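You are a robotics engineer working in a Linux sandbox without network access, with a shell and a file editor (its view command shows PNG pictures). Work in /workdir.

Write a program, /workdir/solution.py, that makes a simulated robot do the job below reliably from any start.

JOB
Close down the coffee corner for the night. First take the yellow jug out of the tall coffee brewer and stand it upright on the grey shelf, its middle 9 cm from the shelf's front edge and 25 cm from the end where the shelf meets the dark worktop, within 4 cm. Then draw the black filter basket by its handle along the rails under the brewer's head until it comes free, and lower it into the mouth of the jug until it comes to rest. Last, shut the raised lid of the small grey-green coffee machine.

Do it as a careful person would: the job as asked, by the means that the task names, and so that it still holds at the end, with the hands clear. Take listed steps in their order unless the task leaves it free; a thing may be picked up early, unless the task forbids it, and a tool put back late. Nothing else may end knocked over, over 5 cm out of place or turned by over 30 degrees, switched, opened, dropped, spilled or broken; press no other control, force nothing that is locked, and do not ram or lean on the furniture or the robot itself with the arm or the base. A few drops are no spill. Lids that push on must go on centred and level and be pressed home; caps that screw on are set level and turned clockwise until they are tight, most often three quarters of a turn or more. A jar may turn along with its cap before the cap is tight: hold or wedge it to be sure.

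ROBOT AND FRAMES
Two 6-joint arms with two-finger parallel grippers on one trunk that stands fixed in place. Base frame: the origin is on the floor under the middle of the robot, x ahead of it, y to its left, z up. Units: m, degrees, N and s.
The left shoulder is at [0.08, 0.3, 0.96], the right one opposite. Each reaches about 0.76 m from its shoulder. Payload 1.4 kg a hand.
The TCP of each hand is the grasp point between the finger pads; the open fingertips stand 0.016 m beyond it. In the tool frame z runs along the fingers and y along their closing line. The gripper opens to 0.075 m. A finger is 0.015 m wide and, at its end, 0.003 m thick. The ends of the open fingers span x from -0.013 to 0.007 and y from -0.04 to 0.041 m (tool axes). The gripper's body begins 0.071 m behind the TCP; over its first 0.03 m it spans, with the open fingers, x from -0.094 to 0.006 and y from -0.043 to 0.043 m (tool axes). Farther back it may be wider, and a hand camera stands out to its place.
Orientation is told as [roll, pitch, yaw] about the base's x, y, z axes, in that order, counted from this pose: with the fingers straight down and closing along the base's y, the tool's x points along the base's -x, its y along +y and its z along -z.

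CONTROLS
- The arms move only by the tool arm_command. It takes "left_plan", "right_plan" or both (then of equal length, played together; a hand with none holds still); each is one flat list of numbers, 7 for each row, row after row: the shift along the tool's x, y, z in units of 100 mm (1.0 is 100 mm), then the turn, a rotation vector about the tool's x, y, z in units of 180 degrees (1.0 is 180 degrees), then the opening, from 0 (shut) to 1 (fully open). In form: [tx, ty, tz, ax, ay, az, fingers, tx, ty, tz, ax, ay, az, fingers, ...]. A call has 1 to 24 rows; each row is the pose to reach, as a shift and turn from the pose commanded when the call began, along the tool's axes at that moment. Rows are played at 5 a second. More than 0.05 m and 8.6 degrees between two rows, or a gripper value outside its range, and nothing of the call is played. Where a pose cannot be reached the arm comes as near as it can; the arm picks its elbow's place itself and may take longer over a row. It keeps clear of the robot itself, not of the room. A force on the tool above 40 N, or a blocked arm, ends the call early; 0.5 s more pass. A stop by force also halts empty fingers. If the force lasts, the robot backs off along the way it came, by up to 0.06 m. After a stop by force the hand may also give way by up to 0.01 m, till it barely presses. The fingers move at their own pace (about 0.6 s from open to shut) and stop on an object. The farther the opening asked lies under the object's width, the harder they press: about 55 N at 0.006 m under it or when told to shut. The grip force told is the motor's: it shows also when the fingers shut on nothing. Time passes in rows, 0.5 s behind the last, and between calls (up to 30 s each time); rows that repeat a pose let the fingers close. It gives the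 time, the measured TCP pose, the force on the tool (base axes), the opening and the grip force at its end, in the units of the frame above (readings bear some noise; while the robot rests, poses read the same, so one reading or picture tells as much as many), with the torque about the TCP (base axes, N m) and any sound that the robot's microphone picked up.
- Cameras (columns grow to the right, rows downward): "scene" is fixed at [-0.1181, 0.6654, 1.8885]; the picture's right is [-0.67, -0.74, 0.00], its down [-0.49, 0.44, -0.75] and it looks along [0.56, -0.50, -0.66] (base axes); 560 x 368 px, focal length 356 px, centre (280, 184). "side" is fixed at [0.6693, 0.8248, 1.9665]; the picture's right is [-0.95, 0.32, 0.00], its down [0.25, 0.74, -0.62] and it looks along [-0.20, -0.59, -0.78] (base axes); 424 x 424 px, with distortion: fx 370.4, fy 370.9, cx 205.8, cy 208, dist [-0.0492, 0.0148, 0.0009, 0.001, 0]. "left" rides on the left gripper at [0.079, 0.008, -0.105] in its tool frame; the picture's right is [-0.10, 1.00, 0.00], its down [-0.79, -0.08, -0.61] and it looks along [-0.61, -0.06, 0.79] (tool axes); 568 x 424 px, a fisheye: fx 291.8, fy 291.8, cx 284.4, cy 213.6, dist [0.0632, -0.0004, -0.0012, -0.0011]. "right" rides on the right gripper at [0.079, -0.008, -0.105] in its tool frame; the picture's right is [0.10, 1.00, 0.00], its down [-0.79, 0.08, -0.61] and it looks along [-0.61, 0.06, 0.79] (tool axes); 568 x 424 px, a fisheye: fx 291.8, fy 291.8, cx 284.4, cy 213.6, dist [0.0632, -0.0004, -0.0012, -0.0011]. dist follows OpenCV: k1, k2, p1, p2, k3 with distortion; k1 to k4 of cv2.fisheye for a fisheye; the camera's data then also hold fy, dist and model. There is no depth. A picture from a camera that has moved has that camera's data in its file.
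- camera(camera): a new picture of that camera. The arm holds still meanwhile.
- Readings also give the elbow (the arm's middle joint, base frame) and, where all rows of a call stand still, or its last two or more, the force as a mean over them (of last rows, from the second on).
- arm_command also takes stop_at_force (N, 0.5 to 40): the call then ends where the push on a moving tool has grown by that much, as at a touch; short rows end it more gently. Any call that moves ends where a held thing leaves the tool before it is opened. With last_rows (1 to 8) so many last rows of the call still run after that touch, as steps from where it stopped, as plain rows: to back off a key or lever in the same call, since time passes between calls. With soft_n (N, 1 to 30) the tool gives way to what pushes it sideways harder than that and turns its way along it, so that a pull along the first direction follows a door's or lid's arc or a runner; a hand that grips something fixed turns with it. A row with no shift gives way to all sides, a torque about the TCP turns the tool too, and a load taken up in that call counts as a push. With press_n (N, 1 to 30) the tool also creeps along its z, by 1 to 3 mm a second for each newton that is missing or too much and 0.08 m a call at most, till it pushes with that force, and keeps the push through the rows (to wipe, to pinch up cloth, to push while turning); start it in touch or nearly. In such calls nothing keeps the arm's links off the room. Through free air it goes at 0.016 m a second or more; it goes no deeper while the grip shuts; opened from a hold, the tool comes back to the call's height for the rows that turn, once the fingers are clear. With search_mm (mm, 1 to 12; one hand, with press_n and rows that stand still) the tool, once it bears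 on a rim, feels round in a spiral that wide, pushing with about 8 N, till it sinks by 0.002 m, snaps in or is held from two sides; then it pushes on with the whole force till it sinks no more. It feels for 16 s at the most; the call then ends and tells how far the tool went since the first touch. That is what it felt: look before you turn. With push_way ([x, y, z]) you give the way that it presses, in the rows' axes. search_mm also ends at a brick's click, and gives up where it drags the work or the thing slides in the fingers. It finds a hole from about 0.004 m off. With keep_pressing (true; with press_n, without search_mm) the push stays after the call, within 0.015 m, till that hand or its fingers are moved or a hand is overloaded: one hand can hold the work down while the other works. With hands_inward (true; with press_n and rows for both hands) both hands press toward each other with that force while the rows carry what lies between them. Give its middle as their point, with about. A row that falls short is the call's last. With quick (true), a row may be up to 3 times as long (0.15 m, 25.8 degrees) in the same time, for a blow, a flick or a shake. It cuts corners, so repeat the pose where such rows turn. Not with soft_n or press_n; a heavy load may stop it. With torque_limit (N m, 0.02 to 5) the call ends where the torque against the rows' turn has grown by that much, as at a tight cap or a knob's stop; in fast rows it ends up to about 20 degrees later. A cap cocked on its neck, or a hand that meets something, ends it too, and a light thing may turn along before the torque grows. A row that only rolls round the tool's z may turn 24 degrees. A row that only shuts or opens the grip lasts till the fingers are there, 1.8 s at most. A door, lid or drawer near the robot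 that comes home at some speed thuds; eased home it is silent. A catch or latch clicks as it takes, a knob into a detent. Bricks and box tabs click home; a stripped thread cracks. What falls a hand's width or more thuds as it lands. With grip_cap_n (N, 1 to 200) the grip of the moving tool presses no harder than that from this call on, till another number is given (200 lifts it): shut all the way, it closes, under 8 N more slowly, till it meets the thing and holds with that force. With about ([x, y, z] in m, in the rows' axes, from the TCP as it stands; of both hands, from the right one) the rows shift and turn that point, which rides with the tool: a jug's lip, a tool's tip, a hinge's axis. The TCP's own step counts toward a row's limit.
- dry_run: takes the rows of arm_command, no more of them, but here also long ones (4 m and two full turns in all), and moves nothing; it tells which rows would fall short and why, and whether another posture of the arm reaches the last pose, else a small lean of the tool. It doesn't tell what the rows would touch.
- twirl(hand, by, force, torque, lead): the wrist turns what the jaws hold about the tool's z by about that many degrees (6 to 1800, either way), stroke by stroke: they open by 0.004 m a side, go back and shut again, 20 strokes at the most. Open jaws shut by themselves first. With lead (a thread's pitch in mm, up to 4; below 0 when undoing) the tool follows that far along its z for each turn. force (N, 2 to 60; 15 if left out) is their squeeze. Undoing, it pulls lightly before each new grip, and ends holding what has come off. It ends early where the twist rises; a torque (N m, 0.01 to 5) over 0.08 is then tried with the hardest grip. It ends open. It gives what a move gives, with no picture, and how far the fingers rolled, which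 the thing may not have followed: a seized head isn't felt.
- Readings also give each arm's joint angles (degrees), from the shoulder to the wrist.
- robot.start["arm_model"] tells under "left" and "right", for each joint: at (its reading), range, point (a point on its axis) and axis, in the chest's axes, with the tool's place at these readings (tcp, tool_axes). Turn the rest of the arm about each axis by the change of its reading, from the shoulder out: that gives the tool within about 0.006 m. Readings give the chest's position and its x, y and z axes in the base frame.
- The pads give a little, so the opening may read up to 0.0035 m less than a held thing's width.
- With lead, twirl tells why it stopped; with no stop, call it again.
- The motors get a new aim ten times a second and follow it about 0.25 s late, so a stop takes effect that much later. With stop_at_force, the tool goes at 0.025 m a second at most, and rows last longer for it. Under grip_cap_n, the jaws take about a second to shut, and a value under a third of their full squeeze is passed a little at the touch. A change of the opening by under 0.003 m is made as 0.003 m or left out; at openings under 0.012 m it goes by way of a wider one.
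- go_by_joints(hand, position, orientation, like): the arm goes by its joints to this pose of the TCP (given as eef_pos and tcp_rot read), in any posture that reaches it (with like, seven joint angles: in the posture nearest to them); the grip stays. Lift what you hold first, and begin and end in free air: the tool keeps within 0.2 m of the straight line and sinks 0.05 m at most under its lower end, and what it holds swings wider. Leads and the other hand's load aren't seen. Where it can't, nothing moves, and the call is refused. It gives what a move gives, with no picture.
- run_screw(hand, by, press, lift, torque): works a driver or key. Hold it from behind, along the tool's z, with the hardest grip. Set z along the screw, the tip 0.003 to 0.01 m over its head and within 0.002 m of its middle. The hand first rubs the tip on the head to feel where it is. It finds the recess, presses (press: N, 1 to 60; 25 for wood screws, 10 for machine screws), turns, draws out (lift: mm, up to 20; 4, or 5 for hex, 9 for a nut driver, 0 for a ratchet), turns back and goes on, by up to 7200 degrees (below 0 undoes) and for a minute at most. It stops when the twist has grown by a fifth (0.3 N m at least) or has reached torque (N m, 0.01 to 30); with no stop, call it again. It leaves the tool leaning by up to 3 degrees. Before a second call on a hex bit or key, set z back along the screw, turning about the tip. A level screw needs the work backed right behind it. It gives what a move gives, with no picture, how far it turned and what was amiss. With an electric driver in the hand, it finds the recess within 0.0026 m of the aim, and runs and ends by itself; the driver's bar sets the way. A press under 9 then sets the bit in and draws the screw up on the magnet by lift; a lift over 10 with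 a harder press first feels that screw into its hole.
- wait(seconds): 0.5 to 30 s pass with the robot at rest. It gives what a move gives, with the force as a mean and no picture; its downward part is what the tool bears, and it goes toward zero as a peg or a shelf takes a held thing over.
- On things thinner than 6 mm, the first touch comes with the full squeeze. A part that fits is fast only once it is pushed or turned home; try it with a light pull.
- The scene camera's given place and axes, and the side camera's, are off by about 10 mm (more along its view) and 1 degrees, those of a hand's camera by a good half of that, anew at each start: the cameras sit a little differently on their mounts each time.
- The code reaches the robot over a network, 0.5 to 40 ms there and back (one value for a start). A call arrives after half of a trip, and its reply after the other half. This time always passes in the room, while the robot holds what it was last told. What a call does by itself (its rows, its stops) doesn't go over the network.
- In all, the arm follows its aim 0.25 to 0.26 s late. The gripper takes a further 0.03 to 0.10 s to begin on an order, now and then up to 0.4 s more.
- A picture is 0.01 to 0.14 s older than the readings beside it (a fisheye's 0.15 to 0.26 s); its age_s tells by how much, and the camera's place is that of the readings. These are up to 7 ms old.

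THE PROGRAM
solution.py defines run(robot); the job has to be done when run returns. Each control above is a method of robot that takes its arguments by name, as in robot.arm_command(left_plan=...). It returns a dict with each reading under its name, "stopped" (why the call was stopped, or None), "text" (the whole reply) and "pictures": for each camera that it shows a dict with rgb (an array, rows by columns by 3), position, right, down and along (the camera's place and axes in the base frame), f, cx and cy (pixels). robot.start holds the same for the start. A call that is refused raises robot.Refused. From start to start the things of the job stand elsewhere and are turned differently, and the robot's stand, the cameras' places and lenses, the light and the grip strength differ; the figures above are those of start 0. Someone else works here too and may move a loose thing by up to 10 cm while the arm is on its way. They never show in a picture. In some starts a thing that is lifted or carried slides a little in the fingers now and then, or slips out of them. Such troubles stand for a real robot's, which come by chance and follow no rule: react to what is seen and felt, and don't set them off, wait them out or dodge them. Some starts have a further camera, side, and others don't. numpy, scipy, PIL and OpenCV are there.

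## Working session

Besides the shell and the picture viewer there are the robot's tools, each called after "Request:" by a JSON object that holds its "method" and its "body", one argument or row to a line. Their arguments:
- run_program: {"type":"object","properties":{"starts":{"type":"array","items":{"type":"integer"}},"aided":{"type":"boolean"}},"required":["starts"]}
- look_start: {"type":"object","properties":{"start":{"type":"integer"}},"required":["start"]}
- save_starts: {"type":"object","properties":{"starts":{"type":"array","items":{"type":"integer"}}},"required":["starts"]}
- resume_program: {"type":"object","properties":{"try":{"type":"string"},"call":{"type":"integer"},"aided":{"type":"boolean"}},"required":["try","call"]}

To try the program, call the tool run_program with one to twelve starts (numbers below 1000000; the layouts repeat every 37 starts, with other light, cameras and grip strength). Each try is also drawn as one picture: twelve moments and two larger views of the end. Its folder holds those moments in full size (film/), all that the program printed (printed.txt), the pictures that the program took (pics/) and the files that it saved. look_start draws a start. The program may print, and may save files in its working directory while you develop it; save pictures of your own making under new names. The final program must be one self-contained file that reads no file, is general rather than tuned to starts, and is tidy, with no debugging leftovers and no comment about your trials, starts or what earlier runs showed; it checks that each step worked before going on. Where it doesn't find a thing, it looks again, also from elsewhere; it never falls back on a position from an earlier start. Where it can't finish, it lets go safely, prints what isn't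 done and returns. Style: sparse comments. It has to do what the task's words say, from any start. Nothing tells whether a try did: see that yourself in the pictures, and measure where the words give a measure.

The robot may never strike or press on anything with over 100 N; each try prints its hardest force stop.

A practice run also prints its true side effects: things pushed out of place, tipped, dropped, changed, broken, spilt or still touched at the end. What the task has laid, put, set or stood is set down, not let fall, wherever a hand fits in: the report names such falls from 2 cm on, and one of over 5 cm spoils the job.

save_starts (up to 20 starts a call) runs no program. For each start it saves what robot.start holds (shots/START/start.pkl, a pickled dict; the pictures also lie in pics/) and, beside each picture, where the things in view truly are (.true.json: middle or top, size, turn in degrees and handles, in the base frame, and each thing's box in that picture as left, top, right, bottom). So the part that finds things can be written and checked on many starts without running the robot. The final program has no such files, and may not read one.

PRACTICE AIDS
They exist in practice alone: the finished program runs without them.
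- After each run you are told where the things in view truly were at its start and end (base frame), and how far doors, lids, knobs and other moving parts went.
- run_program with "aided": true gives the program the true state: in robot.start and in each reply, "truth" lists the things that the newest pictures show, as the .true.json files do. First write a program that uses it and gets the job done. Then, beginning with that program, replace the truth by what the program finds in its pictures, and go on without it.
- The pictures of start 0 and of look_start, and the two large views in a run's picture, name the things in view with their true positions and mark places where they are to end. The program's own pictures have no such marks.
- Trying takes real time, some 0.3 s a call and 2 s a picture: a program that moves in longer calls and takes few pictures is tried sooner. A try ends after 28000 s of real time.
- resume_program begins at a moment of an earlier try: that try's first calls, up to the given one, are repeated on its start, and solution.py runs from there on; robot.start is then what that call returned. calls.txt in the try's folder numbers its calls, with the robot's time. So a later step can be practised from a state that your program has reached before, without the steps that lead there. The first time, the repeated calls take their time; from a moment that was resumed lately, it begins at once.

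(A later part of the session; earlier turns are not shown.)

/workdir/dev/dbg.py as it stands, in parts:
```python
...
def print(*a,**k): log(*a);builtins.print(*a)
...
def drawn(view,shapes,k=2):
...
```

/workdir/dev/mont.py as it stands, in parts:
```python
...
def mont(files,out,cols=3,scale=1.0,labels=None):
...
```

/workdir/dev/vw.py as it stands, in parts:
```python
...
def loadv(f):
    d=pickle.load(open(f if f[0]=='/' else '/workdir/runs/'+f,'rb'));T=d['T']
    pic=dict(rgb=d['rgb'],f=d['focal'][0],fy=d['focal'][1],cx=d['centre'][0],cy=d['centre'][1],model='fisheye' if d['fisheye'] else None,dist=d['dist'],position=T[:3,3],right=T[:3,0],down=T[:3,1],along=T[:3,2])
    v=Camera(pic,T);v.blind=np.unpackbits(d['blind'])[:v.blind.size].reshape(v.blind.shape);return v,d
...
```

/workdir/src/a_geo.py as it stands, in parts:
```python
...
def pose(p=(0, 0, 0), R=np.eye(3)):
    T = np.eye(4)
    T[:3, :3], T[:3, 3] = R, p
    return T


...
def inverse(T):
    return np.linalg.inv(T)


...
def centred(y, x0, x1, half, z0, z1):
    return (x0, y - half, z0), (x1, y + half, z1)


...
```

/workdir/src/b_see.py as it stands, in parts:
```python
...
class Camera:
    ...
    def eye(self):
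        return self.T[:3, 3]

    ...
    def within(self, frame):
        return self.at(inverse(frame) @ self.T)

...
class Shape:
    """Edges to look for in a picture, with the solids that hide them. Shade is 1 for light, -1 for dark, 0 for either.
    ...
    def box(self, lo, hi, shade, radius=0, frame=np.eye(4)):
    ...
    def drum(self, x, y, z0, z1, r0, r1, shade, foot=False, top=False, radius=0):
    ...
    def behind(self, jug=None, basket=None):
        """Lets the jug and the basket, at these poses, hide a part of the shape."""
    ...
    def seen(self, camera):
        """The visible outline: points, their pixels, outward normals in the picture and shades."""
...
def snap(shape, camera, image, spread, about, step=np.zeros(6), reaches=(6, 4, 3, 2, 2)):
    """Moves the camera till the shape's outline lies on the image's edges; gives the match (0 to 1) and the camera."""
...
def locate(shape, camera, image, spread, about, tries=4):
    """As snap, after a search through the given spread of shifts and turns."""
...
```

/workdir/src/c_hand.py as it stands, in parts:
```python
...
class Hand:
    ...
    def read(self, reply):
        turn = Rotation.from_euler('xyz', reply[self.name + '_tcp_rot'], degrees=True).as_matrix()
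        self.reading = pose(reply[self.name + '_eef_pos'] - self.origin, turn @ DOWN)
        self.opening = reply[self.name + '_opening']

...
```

```bash
cd /workdir && cat dev/hook.py dev/dbg.py dev/ed.py dev/vw.py dev/rs.py dev/t4.py dev/bk.py dev/bk2.py dev/mm.py; ls runs; nproc
```

```text
import time,traceback
_run=run
KEEP=True
def _wrap(cls,name,after=None,before=None):
    f=getattr(cls,name)
    def g(s,*a,**k):
        if before: before(s,*a,**k)
        try: r=f(s,*a,**k)
        except Setback as e:
            if cls is Job: log('  !!',name,e)
            raise
        if after: after(s,r,*a,**k)
        return r
    setattr(cls,name,g)
def _lagtell(h,r,way,**k):
    w=getattr(h,'_want',None);h._want=None
    tell(h,('err '+str(np.round(1000*(h.T[:3,3]-w[:3,3]),1))+' %.1f'%gap(h.T,w)[1]) if w is not None else 'trim')
_wrap(Hand,'command',_lagtell)
_wrap(Hand,'move',before=lambda h,*w,**k:setattr(h,'_want',w[-1]))
_wrap(Hand,'set_grip',lambda h,r,o:tell(h,'grip %.3f'%o))
def _al(h,r,view,shape,*a):
    log(h.robot.n,'align',h.name,round(r[0],2),offs(h))
    if KEEP: keep(h.robot,'al_'+h.name,r[1],(shape,np.eye(4),'grey'),hand=h.T,reading=h.reading,mount=h.mount,origin=h.origin)
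_wrap(Hand,'align',_al)
_fit=fit
def fit(shape,view,image,frame,spread,about):
    q,J=_fit(shape,view,image,frame,spread,about);jug=image is view.gold
    log(SPY.n,'  fit','jug' if jug else 'basket',round(q,2),jstr(J),'| was',frame[:3,3],'|',true_of(SPY,jug))
    if KEEP: keep(SPY,'jug' if jug else 'basket',view,(shape,J,'gold' if jug else 'grey'),prior=frame,fit=J,spread=spread,about=about)
    return q,J
_lid=lid_angle
def lid_angle(view,e):
    a=_lid(view,e);log(SPY.n,'  lid',a,'expected',e);return a
def _gd(h,g,F):
    T=F@g.way[-1];return f"{h.name} {g.part} az,dip {ang(T)} roll {T[2,1]:.1f} G {g.way[-1][:3,3]}"
_wrap(Job,'plan_jug',lambda j,r:print('PLAN',_gd(r[0],r[1],j.jug),'-> yaw',round(bearing(r[2][-1][:3,0]))))
_wrap(Job,'plan_basket',lambda j,r:print('PLAN',_gd(r[0],r[1],j.basket),'-> yaw',round(bearing(r[3][:,0]))))
_wrap(Job,'survey',lambda j,r:print('SURVEY',j.jug[:2,3],round(bearing(j.jug[:3,0])),true_of(SPY,1)))
_wrap(Job,'press',lambda j,r,h,T,F:(print if h.clicked else log)('F',F,h.clicked,np.round(1000*(h.T[:3,3]-T[:3,3])),ang(T)))
for _n in [n for n in vars(Job) if n in('grasp','set_down','let_go','move_jug','move_basket','shut_lid','park','get_bearings','lower_basket','draw_basket','watch_jug')]:
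    _wrap(Job,_n,before=lambda j,*a,_n=_n,**k:log('--',_n,'t',SPY.last.get('time_s')))
def _save(j,*a,**k):
    for h in j.hands: h.robot=None
    pickle.dump([[{k:(tuple(v) if isinstance(v,Load) else v) for k,v in vars(h).items()} for h in j.hands],{k:v for k,v in vars(j).items() if k not in('hands','busy','robot')},j.busy and j.busy.name],open(f'state{SPY.n:03d}.pkl','wb'))
    for h in j.hands: h.robot=SPY
for _n in('move_jug','move_basket','shut_lid','survey'): _wrap(Job,_n,before=_save)
def restore(path):
    hs,d,busy=pickle.load(open('/workdir/runs/'+path,'rb'));j=Job.__new__(Job);vars(j).update(d);j.hands=[];j.robot=SPY
    for v in hs:
        h=Hand.__new__(Hand);vars(h).update(v);h.robot=SPY;h.load=h.load and Load(*h.load);j.hands.append(h)
    j.busy=next((h for h in j.hands if h.name==busy),None);SPY.n=int(path[-7:-4]);return j
def run(robot):
    global SPY
    SPY=Spy(robot)
    try: (globals().get('test') or _run)(SPY)
    except Exception: print(traceback.format_exc()[-900:])
import pickle,builtins
LOG=open('log.txt','w',buffering=1)
def log(*a): builtins.print(*a,file=LOG)
def print(*a,**k): log(*a);builtins.print(*a)
np.set_printoptions(precision=3,suppress=True,linewidth=160)
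class Spy:
    def __init__(s,robot): s.r=robot;s.start=robot.start;s.Refused=robot.Refused;s.truth={};s.n=0;s.last=robot.start;s.note(robot.start)
    def note(s,r):
        for t in r.get('truth',None) or []: s.truth[t['name']]=t
        if 'left_eef_pos' in r: s.last=r
    def __getattr__(s,k):
        def f(**kw):
            r=getattr(s.r,k)(**kw);s.note(r);s.n+=1
            if r.get('stopped') or 'out of reach' in r['text']: print('  STOP',s.n,r.get('stopped') or r['text'].split('time_s')[0][:200])
            if 'sound' in r['text'] or 'heard' in r['text']: (log if 'click' in r['text'] else print)('  SOUND',s.n,[l for l in r['text'].split('\n') if 'sound' in l or 'heard' in l])
            return r
        return f
def ang(T): return np.round([bearing(T[:3,2]),-np.degrees(np.arcsin(T[2,2]))],1)
def tell(h,tag=''):
    log(h.robot.n,tag,h.name,'p',h.T[:3,3],'az,dip',ang(h.T),'lag',np.round(1000*(h.reading[:3,3]-h.aim[:3,3]),1),'F',h.robot.last[h.name+'_force'],'open',h.opening,h.robot.last[h.name+'_grasp_force'])
def offs(h): return f'shift {np.round(1000*h.shift,1)} turn {np.round(Rotation.from_matrix(h.turn).as_rotvec(degrees=True),1)}'
def jstr(J): return f'{J[:3,3]} yaw {bearing(J[:3,0]):.1f} tilt {tilt(J):.1f} toward {bearing(J[:3,2]):.0f}'
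def true_origin(robot): return np.array(robot.truth['coffee shelf']['top'])+[-.11,.37,0] if 'coffee pad machine' not in robot.truth else np.array(robot.truth['coffee pad machine']['centre'])-[0.207,-0.588,0.135]
def true_of(robot,jug):
    j=robot.truth.get('yellow coffee jug' if jug else 'mesh filter basket')
    if not j: return ''
    c=np.array(j['centre'])-true_origin(robot)-(.026*heading(j['yaw'])+.095*Z if jug else -.042*heading(j['yaw']+90)-.028*Z)
    return f"truth {c} yaw {j['yaw']+(0 if jug else 90)} tilt {j['tilt']}"
def drawn(view,shapes,k=2):
    im=cv2.resize((255*(view.rgb[...,::-1]/255.)**.7).astype(np.uint8),None,fx=k,fy=k,interpolation=cv2.INTER_CUBIC)
    for shape,frame,image in shapes:
        P,uv,nn,sh=shape.seen(view.within(frame))
        if not len(P): continue
        off,w=find_edges(getattr(view,image),uv,nn,sh,2)
        for u,n,o,ww in zip(uv*k,nn,off,w):
            t=np.array([-n[1],n[0]])*1.5*k
            cv2.line(im,tuple((u-t).astype(int)),tuple((u+t).astype(int)),(0,255,0) if ww>.3 and abs(o)<1 else (0,0,255),1,cv2.LINE_AA)
    cs,_=cv2.findContours(view.blind,cv2.RETR_LIST,cv2.CHAIN_APPROX_SIMPLE);cv2.drawContours(im,[c*k for c in cs],-1,(255,128,0),1)
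    return im[::-1,::-1].copy() if view.fisheye else im
def keep(robot,tag,view,*shapes,**extra):
    cv2.imwrite(f'v{robot.n:03d}_{tag}.jpg',drawn(view,shapes))
    pickle.dump(dict(rgb=view.rgb,T=view.T,blind=np.packbits(view.blind),focal=view.focal,centre=view.centre,dist=view.dist,fisheye=view.fisheye,truth=robot.truth,**extra),open(f'v{robot.n:03d}_{tag}.pkl','wb'))
A,B,C,D,E=['/workdir/src/'+f for f in('a_geo.py','b_see.py','c_hand.py','d_plan.py','e_job.py')]
def sub(f,a,b,n=1):
    s=open(f).read();assert a in s,(f,a);open(f,'w').write(s.replace(a,b,n))
def cut(f,a,b,new):
    s=open(f).read();i=s.index(a);j=s.index(b,i) if b else len(s);open(f,'w').write(s[:i]+new+s[j:])
import sys,pickle,glob,time;sys.path.insert(0,'/workdir/src');sys.path.insert(0,'/workdir/dev')
from d_plan import *
from mont import mont
np.set_printoptions(precision=3,suppress=True,linewidth=170)
def loadv(f):
    d=pickle.load(open(f if f[0]=='/' else '/workdir/runs/'+f,'rb'));T=d['T']
    pic=dict(rgb=d['rgb'],f=d['focal'][0],fy=d['focal'][1],cx=d['centre'][0],cy=d['centre'][1],model='fisheye' if d['fisheye'] else None,dist=d['dist'],position=T[:3,3],right=T[:3,0],down=T[:3,1],along=T[:3,2])
    v=Camera(pic,T);v.blind=np.unpackbits(d['blind'])[:v.blind.size].reshape(v.blind.shape);return v,d
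src=open('/workdir/dev/dbg.py').read();exec(src[src.index('def ang('):])
from vw import *
from e_job import *
def restore(path):
    hs,d,busy=pickle.load(open('/workdir/runs/'+path,'rb'));j=Job.__new__(Job);vars(j).update(d);j.hands=[]
    for v in hs:
        h=Hand.__new__(Hand);vars(h).update(v);h.load=h.load and Load(*h.load);j.hands.append(h)
    j.busy=next((h for h in j.hands if h.name==busy),None);return j
from st2 import *
import e_job
from e_job import *
np.set_printoptions(precision=2,suppress=True)
def ang(T): return np.round([bearing(T[:3,2]),-np.degrees(np.arcsin(T[2,2]))]).astype(int).tolist()
for s,(o,J,yaw) in enumerate(layouts()):
    if len(sys.argv)>1 and str(s) not in sys.argv: continue
    P=Job.__new__(Job);Planner.__init__(P,[fake('left',o),fake('right',o)]);P.busy=P.lodged=None;print(s,o[:2]-[.44,.67],yaw,end=': ');t0=time.time()
    for h in P.hands:
        h.reading=P.home(h)
        def mv(*way,h=h,**k):
            if len(way)>1: print(h.name[0]+str(len(way)),end=' ')
            h.reading=way[-1]
        h.move=mv
    def look(place,n):
        for h,T in itertools.islice(P.vantages(place),n): print(h.name[0],ang(T)[0],end=',',sep='');h.opening=h.grip=.075;P.go(h,T)
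    try:
        P.jug=J;look(np.array([.12,BREWER_Y,0]),5)
        while P.jug_error()>.02:
            h,g,fr=P.plan_jug();h.opening=h.grip=g.opening;print('|',g.part,end=' ');P.go(h,P.jug@g.way[0]);P.jug=fr[-1].copy();P.jug[2,3]=ground(P.jug[:3,3]);h.reading=P.jug@g.way[0]
            look(JUG_GOAL if P.jug[1,3]>-.5 else np.array([.12,BREWER_Y,0]),2)
        h,g,fr,turn=P.plan_basket();print('|B',h.name[0],ang(g.way[-1]),round(g.way[-1][2,1]),round(wrap(bearing(turn[:,0])-bearing(P.jug[:3,0]))),end=' ');h.opening=h.grip=g.opening;P.go(h,P.basket@g.way[0]);P.basket=pose(carry(P.jug,.196*Z),turn);h.reading=P.basket@g.way[0]
        look(JUG_GOAL,5)
        options=[]
        for hand, azimuth in itertools.product(P.hands, range(-40, 41, 5)):
            way = P.lid_way(hand, azimuth)
            if P.leeway(hand, way, 0.014, touching=('lid',))[1].min() > 0.022: options.append((way[2, 2, 2] + 0.002 * abs(azimuth), hand, azimuth))
        cost, hand, azimuth = min(options, key=lambda option: option[0]);way=P.lid_way(hand,azimuth)
        hand.grip=.014;print('|L',hand.name[0],ang(way[2]),end='');P.go(hand,way[0]);P.lid=0;hand.opening=.014;hand.reading=shifted(way[-1],.03*Z-.11*heading(azimuth));P.park()
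    except Setback as e: print('!!',e,end='')
    print(round(time.time()-t0,1))
from vw import *
P=dict(r0=.0297,r1=.0645,z0=-.071,z1=.013,ex0=-.05,ex1=.05,ey0=.062,ey1=.085,ez0=.003,ez1=.009,hx=-.151,hy=.011,hz0=-.009,hz1=.009)
def shape(p,k):
    s=Shape(.004,plain=True)
    s.drum(0,0,p['z0'],p['z1'],p['r0'],p['r1'],-1,foot=True,top=True)
    for sg in(1,-1): 
        b=centred(sg*(p['ey0']+p['ey1'])/2,p['ex0'],p['ex1'],(p['ey1']-p['ey0'])/2,p['ez0'],p['ez1'])
        s.box(*b,-1) if k>1 else s.block(*b)
    b=centred(0,p['hx'],-.056,p['hy'],p['hz0'],p['hz1'])
    s.box(*b,-1,.004) if k in(0,4,5) else s.block(*b,inset=-.002)
    if k>2: s.drums.append((0,0,-.3,[-.045,-.045,-.008][k-3],.068,.068))
    return s
V=[]
for k,f in enumerate(('037_lk_right','043_lk_right','047_lk_right','050_lk_right','051_lk_left','062_lk_left')):
    v,d=loadv(f'010_start9/v{f}.pkl')
    if d['load'] is not None: B=d['hand']@d['load']
    elif 'right' in f: B=pose(BASKET_HOME)
    else:
        m,J=fit_jug(v,pose((.081,-.262,0),rot(Z,90)),[.015]*3+[.04]*3,True);print('jug',m,J[:3,3]);v=v.within(J@inverse(pose((.081,-.262,0),rot(Z,90))))
        B=pose((.081,-.262,.24 if '51' in f else .197),rot(Z,50))
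    m,fv=locate(shape(P,k),v.within(B),v.grey,[.005]*3+[.03]*3,np.zeros(3));print(f,round(m,2),(inverse(B)@v.T@inverse(fv.T))[:3,3]);V.append((fv,v,B))
def score(p,upd=False):
    t=0
    for k,(fv,v,B) in enumerate(V):
        m,fv=snap(shape(p,k),fv,v.grey,np.array([.002]*3+[.015]*3),np.zeros(3),reaches=(3,2));t+=m*len(shape(p,k).seen(fv)[0])**.3
        if upd: V[k]=fv,v,B;print(round(m,2),end=' ')
    return t
best=score(P,True)
for st in(.002,.001,.001,.0005):
    for k in P:
        for sg in(1,-1):
            while True:
                q=dict(P);q[k]+=sg*st;t=score(q)
                if t>best+.02: P,best=q,t
                else: break
    best=score(P,True);print({k:round(v,4) for k,v in P.items()})
for fv,v,B in V: D=inverse(B)@v.T@inverse(fv.T);print(D[:3,3],Rotation.from_matrix(D[:3,:3]).as_rotvec(degrees=True))
mont([drawn(v,[(shape(P,k),np.eye(4),'grey')])[250:,250:950] if k<4 else drawn(v,[(shape(P,k),np.eye(4),'grey')],4)[600:1200,1450:2150] for k,(v,_,_) in enumerate(V)],'/workdir/dev/m.png',3,.9)
from vw import *
from scipy.optimize import least_squares
names='x r0 r1 z0 z1 hx hr hy hz0 hz1 ex ey1 ez0 ez1'.split()
P0=np.array([.129,.0297,.0638,-.071,.011,-.151,-.066,.011,-.009,.009,.053,.084,.003,.009])
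def shape(p,kind):
    x,r0,r1,z0,z1,hx,hr,hy,hz0,hz1,ex,ey1,ez0,ez1=p
    s=Shape(.004,plain=True);s.shares=lambda l:(np.arange(24)+.5)/24
    s.drum(0,0,z0,z1,r0,r1,-1,foot=True,top=True)
    s.box(*centred(0,hx,hr,hy,hz0,hz1),-1,.003)
    for y in(-1,1):
        e=centred(y*(.06+ey1)/2,-ex,ex,(ey1-.06)/2,ez0,ez1)
        s.box(*e,-1) if kind!='home' else s.block(*e)
    return s
V=[]
for f in sorted(glob.glob('/workdir/runs/01[056]_start*/v*_al_*.pkl')):
    v,d=loadv(f);b=d['truth'].get('mesh filter basket')
    if not b: continue
    o=true_origin(type('R',(),dict(truth=d['truth'])));c=np.array(b['centre'])-o
    m=snap(corner_shape(60,False),v,v.grey,np.full(6,1e-4),v.eye,reaches=(2,))[0]
    if m<.58: continue
    if norm(c-(.084,BREWER_Y,.373))<.002 and len(V)<40:
        if len(shape(P0,'home').seen(v.within(pose(BASKET_HOME)))[0])>60: V.append((v,'home',c,0,f))
    elif c[2]<.165 and b['tilt']<3: V.append((v,'jug',c,b['yaw']+90,f))
print(len(V),[k[1] for k in V].count('jug'))
def frame(p,c,yaw): return pose(c+(p[0]-.084)*heading(yaw)+.028*Z,rot(Z,yaw))
def seen(p,k):
    v,kind,c,yaw,f=k;s=shape(p,kind)
    if kind=='jug': s.drums.append((0,0,-.3,.004,.068,.068))
    return s.seen(v.within(frame(p,c,yaw)))
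p=P0.copy()
for it in range(8):
    rows,rhs=[],[]
    for k in V:
        pts,uv,n,sh=seen(p,k)
        if len(uv)<10: continue
        off,w=find_edges(k[0].grey,uv,n,sh,4 if it<3 else 2);J=np.zeros((len(uv),len(p)))
        for i in range(len(p)):
            q=p.copy();q[i]+=2e-4;u2=seen(q,k)[1];dd,ii=KDTree(u2).query(uv);J[:,i]=np.where(dd<1.2,dot(u2[ii]-uv,n)/2e-4,0)
        w=w/(1+(off/1.2)**2);rows.append(J*w[:,None]**.5);rhs.append(off*w**.5)
    A=np.concatenate(rows);b=np.concatenate(rhs);H=A.T@A+np.eye(len(p))/.002**2;p=p+np.linalg.solve(H,A.T@b)
print(dict(zip(names,np.round(p,4).tolist())));print(np.round(1000*np.sqrt(np.diag(inverse(H))),2))
ims=[]
for k in V[:40:8]+[k for k in V if k[1]=='jug']:
    v,kind,c,yaw,f=k;F=frame(p,c,yaw);u=(v.project(carry(F,np.array([-.03,0,-.02])))*4).astype(int);im=drawn(v,[(shape(p,kind),F,'grey')],4)
    u=np.array(im.shape[1::-1])-u;u=np.clip(u,(330,230),np.array(im.shape[1::-1])-(330,230));ims.append(im[u[1]-230:u[1]+230,u[0]-330:u[0]+330])
mont(ims[:9],'/workdir/dev/m.png',3,.9)
import sys,glob,cv2
sys.path.insert(0,'/workdir/dev')
from mont import mont
cols,sc=int(sys.argv[1]),float(sys.argv[2]);fs=[f for p in sys.argv[3:] for f in sorted(glob.glob('/workdir/runs/'+p))]
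ims=[cv2.imread(f) for f in fs]
ims=[i[::-1,::-1] if '/pics/' in f and ('left' in f or 'right' in f) else i for i,f in zip(ims,fs)]
w=max(i.shape[1] for i in ims);ims=[cv2.resize(i,None,fx=w/i.shape[1],fy=w/i.shape[1]) for i in ims]
mont(ims,'/workdir/dev/m.png',cols,sc,[f.split('/')[3][4:]+' '+f.split('/')[-1][:-4] for f in fs])
002_start1
004_start1
005_start12
005_start9
006_start9
007_start12
007_start26
007_start9
008_start9
009_start9
010_start26
010_start9
011_start9
012_start9
013_start9
014_start0
014_start101
014_start102
014_start16
014_start18
014_start21
014_start3
014_start9
015_start0
015_start16
015_start18
015_start21
015_start3
015_start9
016_start0
016_start10
016_start12
016_start26
2
```

```bash
cd /workdir && cat > dev/bk3.py <<'E'
from vw import *
import b_see
P=dict(r0=.0295,r1=.065,z0=-.071,z1=.013,ex0=-.058,ex1=.058,ey0=.064,ey1=.088,ez0=.005,ez1=.011,hx=-.148,hy=.0105,hz0=-.008,hz1=.008)
def shape(p,jug):
    s=Shape(.004,plain=True)
    s.drum(0,0,p['z0'],p['z1'],p['r0'],p['r1'],-1,foot=True,top=True)
    for sg in(1,-1): s.box(*centred(sg*(p['ey0']+p['ey1'])/2,p['ex0'],p['ex1'],(p['ey1']-p['ey0'])/2,p['ez0'],p['ez1']),-1)
    s.box(*centred(0,p['hx'],-.062,p['hy'],p['hz0'],p['hz1']),0,.003)
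    return s.behind(jug=jug)
V=[]
for f in sorted(glob.glob('/workdir/runs/01[56]_start*/v*_basket.pkl')):
    v,d=loadv(f)
    if d['spread'][0]!=.005: continue
    B=d['fit'];jug=inverse(B)@pose((.085,-.26,0)) if B[2,3]<.28 else None
    m,fv=locate(shape(P,jug),v.within(B),v.grey,[.004]*3+[.03]*3,np.zeros(3),2);V.append((fv,v,B,jug,f));print(f[14:],round(m,2),B[:3,3])
def score(p,upd=False):
    t=0
    for k,(fv,v,B,jug,f) in enumerate(V):
        m,fv=snap(shape(p,jug),fv,v.grey,np.array([.002]*3+[.015]*3),np.zeros(3),reaches=(3,2));t+=m*len(shape(p,jug).seen(fv)[0])**.3
        if upd: V[k]=fv,v,B,jug,f;print(round(m,2),end=' ')
    return t
best=score(P,True)
for st in(.002,.001,.001,.0005):
    for k in ['ex0','ex1','ey0','ey1','ez0','ez1','z1','r1']:
        for sg in(1,-1):
            while True:
                q=dict(P);q[k]+=sg*st;t=score(q)
                if t>best+.1: P,best=q,t
                else: break
    best=score(P,True);print({k:round(v,4) for k,v in P.items()})
mont([drawn(fv,[(shape(P,jug),np.eye(4),'grey')])[250:,250:950] for (fv,v,B,jug,f) in V[::max(1,len(V)//9)][:9]],'/workdir/dev/m.png',3,.8)
E
cd dev && time python bk3.py
```

```text
016_start10/v051_basket.pkl 0.44 [-0.02  -0.805  0.402]
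016_start10/v060_basket.pkl 0.46 [ 0.085 -0.251  0.29 ]
016_start10/v064_basket.pkl 0.58 [ 0.091 -0.246  0.229]
016_start12/v050_basket.pkl 0.42 [-0.021 -0.803  0.397]
016_start12/v060_basket.pkl 0.48 [ 0.106 -0.252  0.298]
016_start12/v064_basket.pkl 0.49 [ 0.109 -0.248  0.235]
016_start26/v081_basket.pkl 0.68 [-0.021 -0.803  0.401]
016_start26/v091_basket.pkl 0.62 [ 0.088 -0.274  0.293]
016_start26/v094_basket.pkl 0.69 [ 0.088 -0.272  0.245]
0.44 0.48 0.6 0.43 0.48 0.5 0.68 0.66 0.71 0.56 0.81 0.8 0.69 0.85 0.68 0.65 0.64 0.68 {'r0': 0.0295, 'r1': 0.065, 'z0': -0.071, 'z1': 0.013, 'ex0': -0.052, 'ex1': 0.062, 'ey0': 0.064, 'ey1': 0.086, 'ez0': 0.007, 'ez1': 0.013, 'hx': -0.148, 'hy': 0.0105, 'hz0': -0.008, 'hz1': 0.008}
0.63 0.85 0.84 0.71 0.87 0.71 0.67 0.65 0.68 {'r0': 0.0295, 'r1': 0.065, 'z0': -0.071, 'z1': 0.013, 'ex0': -0.05, 'ex1': 0.06, 'ey0': 0.064, 'ey1': 0.086, 'ez0': 0.007, 'ez1': 0.013, 'hx': -0.148, 'hy': 0.0105, 'hz0': -0.008, 'hz1': 0.008}
0.62 0.85 0.84 0.71 0.87 0.71 0.68 0.65 0.69 {'r0': 0.0295, 'r1': 0.065, 'z0': -0.071, 'z1': 0.013, 'ex0': -0.05, 'ex1': 0.06, 'ey0': 0.064, 'ey1': 0.086, 'ez0': 0.007, 'ez1': 0.013, 'hx': -0.148, 'hy': 0.0105, 'hz0': -0.008, 'hz1': 0.008}
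0.63 0.85 0.86 0.7 0.86 0.7 0.68 0.65 0.69 {'r0': 0.0295, 'r1': 0.065, 'z0': -0.071, 'z1': 0.013, 'ex0': -0.05, 'ex1': 0.06, 'ey0': 0.064, 'ey1': 0.0865, 'ez0': 0.007, 'ez1': 0.013, 'hx': -0.148, 'hy': 0.0105, 'hz0': -0.008, 'hz1': 0.008}
real	0m9.389s
user	0m10.462s
sys	0m0.276s
```

View /workdir/dev/m.png

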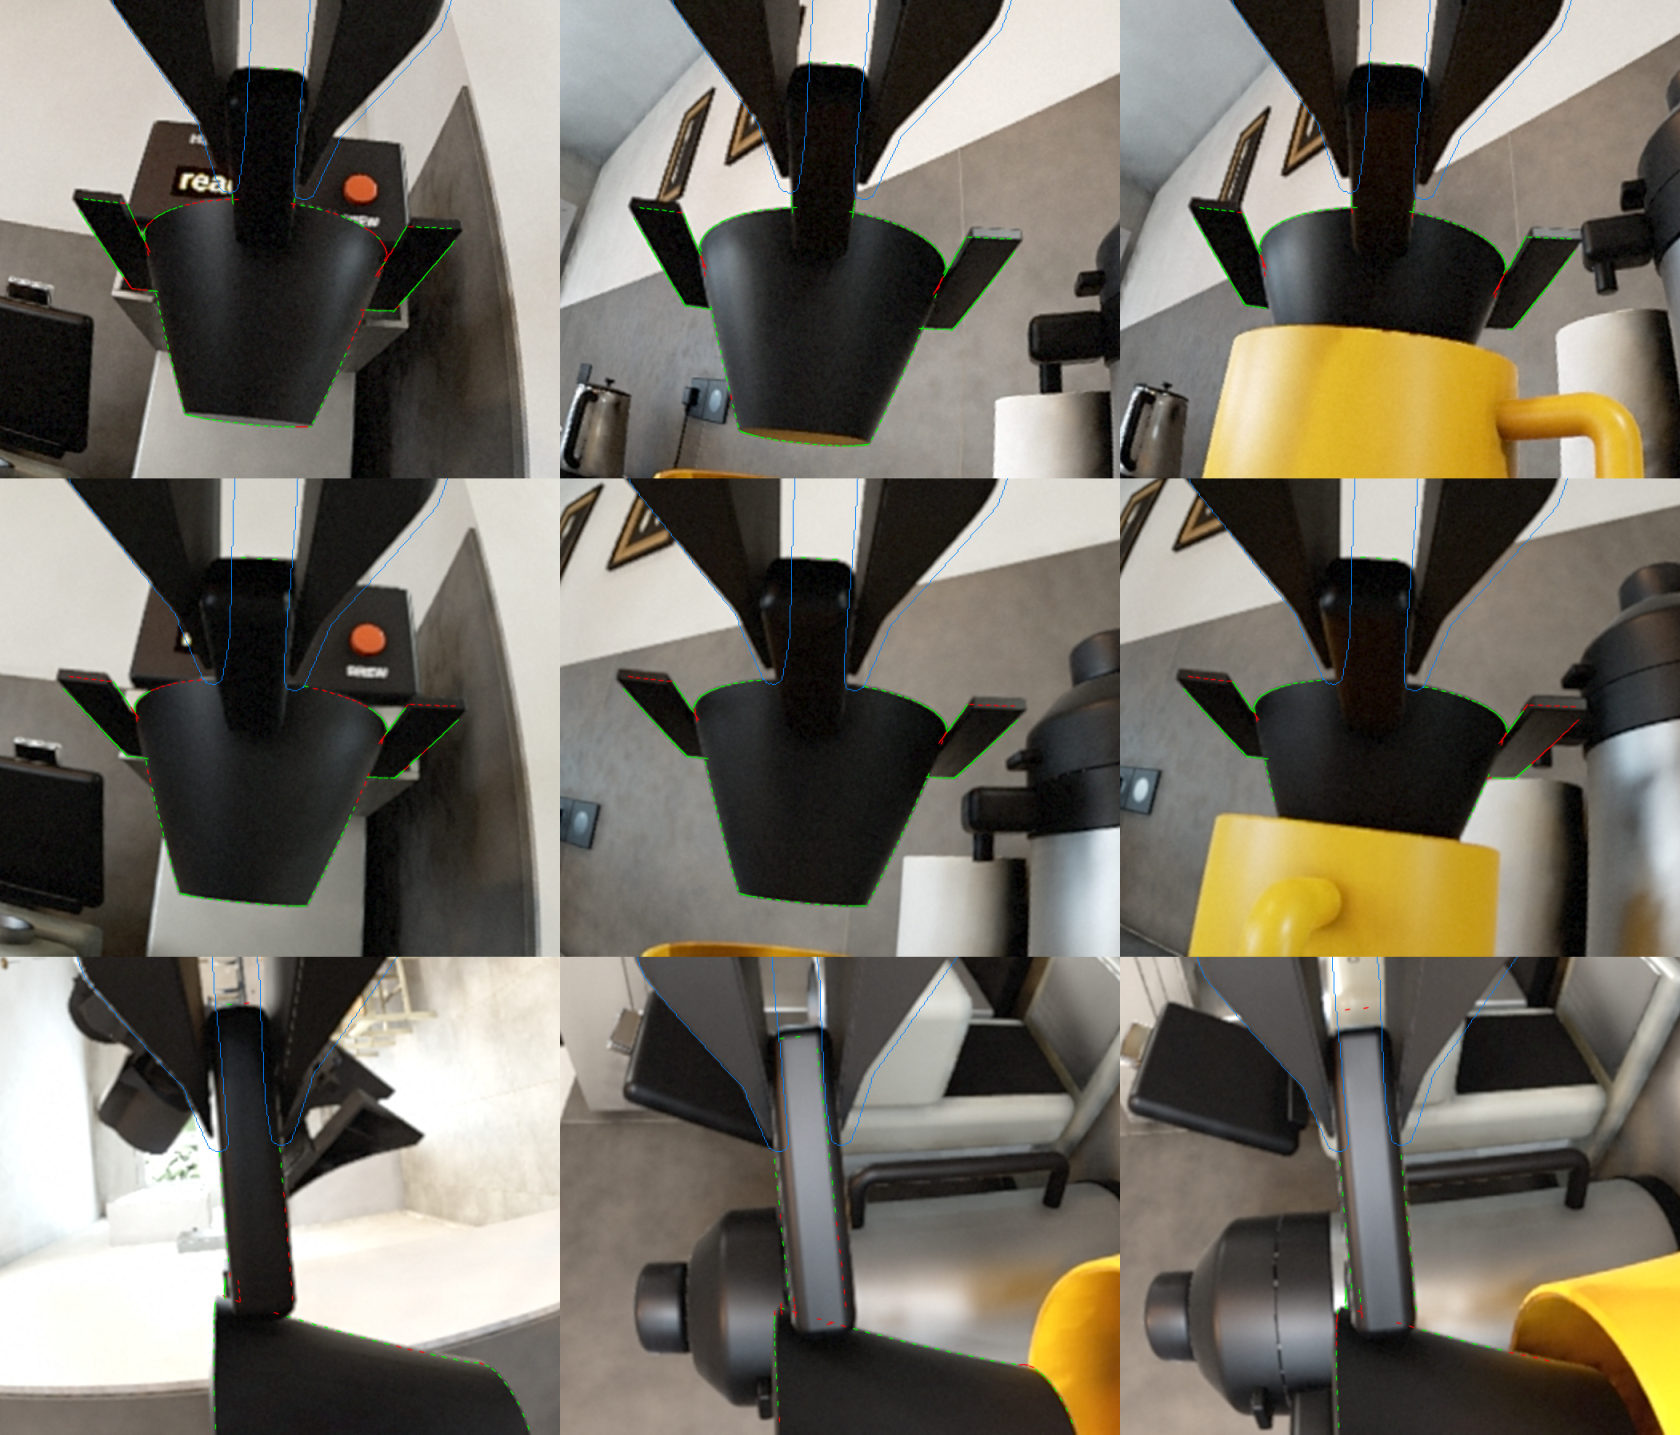

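```bash
cd /workdir/dev && python - <<'E'
src=open('bk3.py').read();exec(src[:src.index('best=score')])
for ex0,ex1,ez0,ez1 in[(-.05,.06,.007,.013),(-.055,.058,.007,.013),(-.056,.056,.007,.013),(-.057,.057,.007,.013),(-.055,.055,.007,.013),(-.055,.055,.006,.013),(-.055,.055,.007,.015),(-.053,.057,.007,.015),(-.05,.06,.007,.016),(-.052,.056,.006,.014)]:
  for ey1 in(.085,.0865):
    P.update(ex0=ex0,ex1=ex1,ez0=ez0,ez1=ez1,ey1=ey1);score(P,True) if 0 else 0
    print(ex0,ex1,ez0,ez1,ey1,[round(float(locate(shape(P,jug),v.within(B),v.grey,[.004]*3+[.03]*3,np.zeros(3),2)[0]),2) for fv,v,B,jug,f in V[:6]])
E
time python t4.py
```

```text
016_start10/v051_basket.pkl 0.44 [-0.02  -0.805  0.402]
016_start10/v060_basket.pkl 0.46 [ 0.085 -0.251  0.29 ]
016_start10/v064_basket.pkl 0.58 [ 0.091 -0.246  0.229]
016_start12/v050_basket.pkl 0.42 [-0.021 -0.803  0.397]
016_start12/v060_basket.pkl 0.48 [ 0.106 -0.252  0.298]
016_start12/v064_basket.pkl 0.49 [ 0.109 -0.248  0.235]
016_start26/v081_basket.pkl 0.68 [-0.021 -0.803  0.401]
016_start26/v091_basket.pkl 0.62 [ 0.088 -0.274  0.293]
016_start26/v094_basket.pkl 0.69 [ 0.088 -0.272  0.245]
-0.05 0.06 0.007 0.013 0.085 [0.56, 0.72, 0.77, 0.63, 0.77, 0.67]
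-0.05 0.06 0.007 0.013 0.0865 [0.64, 0.85, 0.86, 0.7, 0.86, 0.7]
-0.055 0.058 0.007 0.013 0.085 [0.52, 0.7, 0.72, 0.63, 0.78, 0.67]
-0.055 0.058 0.007 0.013 0.0865 [0.58, 0.82, 0.79, 0.7, 0.86, 0.68]
-0.056 0.056 0.007 0.013 0.085 [0.51, 0.68, 0.73, 0.64, 0.79, 0.67]
-0.056 0.056 0.007 0.013 0.0865 [0.6, 0.81, 0.78, 0.71, 0.85, 0.68]
-0.057 0.057 0.007 0.013 0.085 [0.52, 0.7, 0.74, 0.65, 0.8, 0.68]
-0.057 0.057 0.007 0.013 0.0865 [0.62, 0.83, 0.8, 0.73, 0.88, 0.7]
-0.055 0.055 0.007 0.013 0.085 [0.5, 0.67, 0.73, 0.63, 0.78, 0.67]
-0.055 0.055 0.007 0.013 0.0865 [0.58, 0.79, 0.76, 0.69, 0.83, 0.65]
-0.055 0.055 0.006 0.013 0.085 [0.59, 0.81, 0.78, 0.7, 0.87, 0.69]
-0.055 0.055 0.006 0.013 0.0865 [0.55, 0.72, 0.74, 0.6, 0.72, 0.64]
-0.055 0.055 0.007 0.015 0.085 [0.56, 0.69, 0.81, 0.59, 0.75, 0.68]
-0.055 0.055 0.007 0.015 0.0865 [0.6, 0.76, 0.72, 0.65, 0.8, 0.64]
-0.053 0.057 0.007 0.015 0.085 [0.53, 0.68, 0.78, 0.58, 0.73, 0.65]
-0.053 0.057 0.007 0.015 0.0865 [0.58, 0.77, 0.71, 0.67, 0.82, 0.66]
-0.05 0.06 0.007 0.016 0.085 [0.5, 0.65, 0.71, 0.54, 0.68, 0.59]
-0.05 0.06 0.007 0.016 0.0865 [0.55, 0.76, 0.71, 0.64, 0.79, 0.64]
-0.052 0.056 0.006 0.014 0.085 [0.58, 0.8, 0.79, 0.65, 0.82, 0.67]
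-0.052 0.056 0.006 0.014 0.0865 [0.53, 0.69, 0.71, 0.59, 0.71, 0.63]
0 [ 0. -0.] 88.0: r20,r-20,l-41,l-40,r40,| loop l5 l20,l3 l-20,|B l [0, -15] 0 -58 l5 l20,l2 l-20,r57,l40,|L l [-15, -6]2.8
1 [ 0.  -0.1] 25.0: r20,r-20,l-47,l-40,r40,| rim r20,r-20,| loop l20,l-20,|B r [0, 0] 0 -62 l20,l-20,r53,r40,|L r [15, -12]3.2
2 [ 0.  -0.1] 14.0: r20,r-20,l-47,l-40,r40,| rim r3 r20,r-20,| loop l20,l2 l-20,|B r [0, 0] 0 -51 l20,l-20,r53,r40,|L r [15, -12]3.6
3 [ 0.  -0.2] -76.0: r20,r-20,l-52,l-40,| loop l20,l-20,|B r [0, 5] 0 109 l20,l-20,r48,l-40,r40,|L r [0, -6]1.6
4 [ 0.  -0.1] 0.0: r20,r-20,l-47,l-40,r40,| rim r2 r20,r-20,| loop r20,r-20,| loop l20,l-20,|B r [0, 0] 0 -107 l20,l-20,r53,r40,|L r [15, -12]5.7
5 [ 0.  -0.1] 23.0: r20,r-20,l-47,l-40,r40,| rim r3 r20,r-20,| loop l20,l-20,|B r [0, 0] 0 -60 l20,l-20,r53,r40,|L r [15, -12]3.5
6 [ 0.  -0.1] 22.0: r20,r-20,l-47,l-40,r40,| rim r3 r20,r-20,| loop l20,l2 l-20,|B r [0, 0] 0 -52 l20,l-20,r53,r40,|L r [15, -12]3.6
7 [ 0.  -0.1] 15.0: r20,r-20,l-47,l-40,r40,| rim r3 r20,r-20,| loop l20,l2 l-20,|B r [0, 0] 0 -52 l20,l-20,r53,r40,|L r [15, -12]3.5
8 [ 0. -0.] -77.0: r20,r-20,l-41,l-40,r40,| loop r2 r20,r-20,| loop l20,l-20,|B l [0, -15] 0 127 l5 l20,l2 l-20,r57,l40,|L l [-15, -6]4.6
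9 [ 0.  -0.1] 91.0: r20,r-20,l-47,l-40,r40,| loop l20,l-20,|B r [0, 0] 0 -51 l20,l-20,r53,r40,|L r [15, -12]2.1
10 [ 0.  -0.1] -89.0: r20,r-20,l-47,l-40,r40,| loop r2 l20,l-20,|B r [0, -5] 0 129 l20,l-20,r53,r40,|L r [15, -12]1.9
11 [ 0.  -0.1] -111.0: r20,r-20,l-47,l-40,r40,| loop l20,l-20,|B r [0, -5] 0 151 l20,l-20,r53,r40,|L r [15, -12]1.7
12 [ 0.  -0.2] -165.0: r20,r-20,l-52,l-40,| loop l20,l-20,|B r [0, 5] 0 135 l20,l-20,r48,l-40,r40,|L r [0, -6]1.8
13 [ 0.  -0.1] -90.0: r20,r-20,l-47,l-40,r40,| loop r2 r20,r-20,| loop l20,l-20,|B r [0, -5] 0 -173 l20,l-20,r53,r40,|L r [15, -12]3.7
14 [ 0.  -0.1] -91.0: r20,r-20,l-47,l-40,r40,| loop r2 l20,l-20,|B r [0, 0] 0 121 l20,l-20,r53,r40,|L r [15, -12]1.7
15 [ 0.  -0.1] -67.0: r20,r-20,l-47,l-40,r40,| loop r2 r20,r-20,| loop l20,l-20,|B r [0, -5] 0 147 l20,l-20,r53,r40,|L r [15, -12]3.0
16 [ 0.   -0.15] 176.0: r20,r-20,l-49,l-40,| loop l20,l-20,|B r [0, 5] 0 177 l20,l-20,r50,r40,|L r [15, -7]2.0
17 [ 0.  -0.1] 19.0: r20,r-20,l-47,l-40,r40,| rim r3 r20,r-20,| loop l20,l3 l-20,|B r [0, 0] 0 -49 l20,l-20,r53,r40,|L r [15, -12]3.6
18 [ 0.   -0.05] 59.0: r20,r-20,l-44,l-40,r40,| rim r2 r20,r-20,| loop l20,l3 l-20,|B l [-60, 0] 1 -19 l20,l-20,r55,l40,|L l [-20, -10]3.3
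19 [ 0.  -0.2] -180.0: r20,r-20,l-52,l-40,| loop l20,l-20,|B r [0, 5] 0 140 l20,l-20,r48,l-40,r40,|L r [0, -6]2.0
20 [ 0. -0.] -95.0: r20,r-20,l-41,l-40,r40,| loop l6 l20,l-20,|B l [0, -15] 0 105 l5 l20,l2 l-20,r57,l40,|L l [-15, -6]2.4
21 [-0.05 -0.15] -96.0: r20,r-20,l-52,l-40,| loop r2 l20,l-20,|B r [0, 0] -1 126 r3 l20,l-20,r54,r40,|L r [0, -6]2.0
22 [ 0.  -0.1] 36.0: r20,r-20,l-47,l-40,r40,| rim r20,r-20,| loop l20,l-20,|B r [0, 0] 0 -63 l20,l-20,r53,r40,|L r [15, -12]3.3
23 [ 0.  -0.1] -162.0: r20,r-20,l-47,l-40,r40,| loop l20,l-20,|B r [0, -5] 0 175 l20,l-20,r53,r40,|L r [15, -12]2.2
24 [ 0.  -0.1] 87.0: r20,r-20,l-47,l-40,r40,| loop l20,l2 l-20,|B r [0, 0] 0 -37 l20,l-20,r53,r40,|L r [15, -12]2.1
25 [ 0.  -0.1] -5.0: r20,r-20,l-47,l-40,r40,| rim r3 r20,r-20,| loop l20,l2 l-20,|B r [0, 0] 0 -35 l20,l-20,r53,r40,|L r [15, -12]3.1
26 [ 0.   -0.05] 5.0: r20,r-20,l-44,l-40,r40,| rim r3 r20,r-20,| loop l20,l-20,|B l [-60, 0] 1 -52 l20,l-20,r55,l40,|L l [-20, -10]3.7
27 [ 0.  -0.1] 1.0: r20,r-20,l-47,l-40,r40,| rim r20,r-20,| rim r20,r-20,| loop l20,l-20,|B r [0, -5] 0 -144 l20,l-20,r53,r40,|L r [15, -12]4.7
28 [ 0.  -0.1] -3.0: r20,r-20,l-47,l-40,r40,| rim r20,r-20,| loop r20,r-20,| loop l20,l-20,|B r [0, -5] 0 -150 l20,l-20,r53,r40,|L r [15, -12]5.0
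29 [ 0.  -0.2] 6.0: r20,r-20,l-52,l-40,| rim r20,r-20,| loop l20,l-20,|B r [0, 5] 0 -103 l20,l-20,r48,l-40,r40,|L r [0, -6]2.6
30 [-0.05 -0.15] -107.0: r20,r-20,l-52,l-40,| loop l20,l-20,|B r [0, 0] -1 137 r3 l20,l-20,r54,r40,|L r [0, -6]1.8
31 [ 0.  -0.1] -113.0: r20,r-20,l-47,l-40,r40,| loop r2 l20,l-20,|B r [0, -5] 0 153 l20,l-20,r53,r40,|L r [15, -12]1.9
32 [ 0.   -0.15] -139.0: r20,r-20,l-49,l-40,| loop l20,l-20,|B r [0, 5] 0 139 l20,l-20,r50,r40,|L r [15, -7]1.7
33 [ 0. -0.] -170.0: r20,r-20,l-41,l-40,r40,| loop l20,l-20,|B l [0, -15] 0 113 l5 l20,l2 l-20,r57,l40,|L l [-15, -6]2.8
34 [ 0.  -0.1] -28.0: r20,r-20,l-47,l-40,r40,| rim r20,r-20,| rim r20,r-20,| loop l20,l-20,|B r [0, 0] 0 -69 l20,l-20,r53,r40,|L r [15, -12]4.4
35 [ 0.  -0.1] -92.0: r20,r-20,l-47,l-40,r40,| loop r2 l20,l-20,|B r [0, -5] 0 142 l20,l-20,r53,r40,|L r [15, -12]1.8
36 [ 0.  -0.1] 166.0: r20,r-20,l-47,l-40,r40,| loop l20,l-20,|B r [0, -5] 0 177 l20,l-20,r53,r40,|L r [15, -12]2.0
real	1m46.946s
user	1m43.425s
sys	0m0.409s
```

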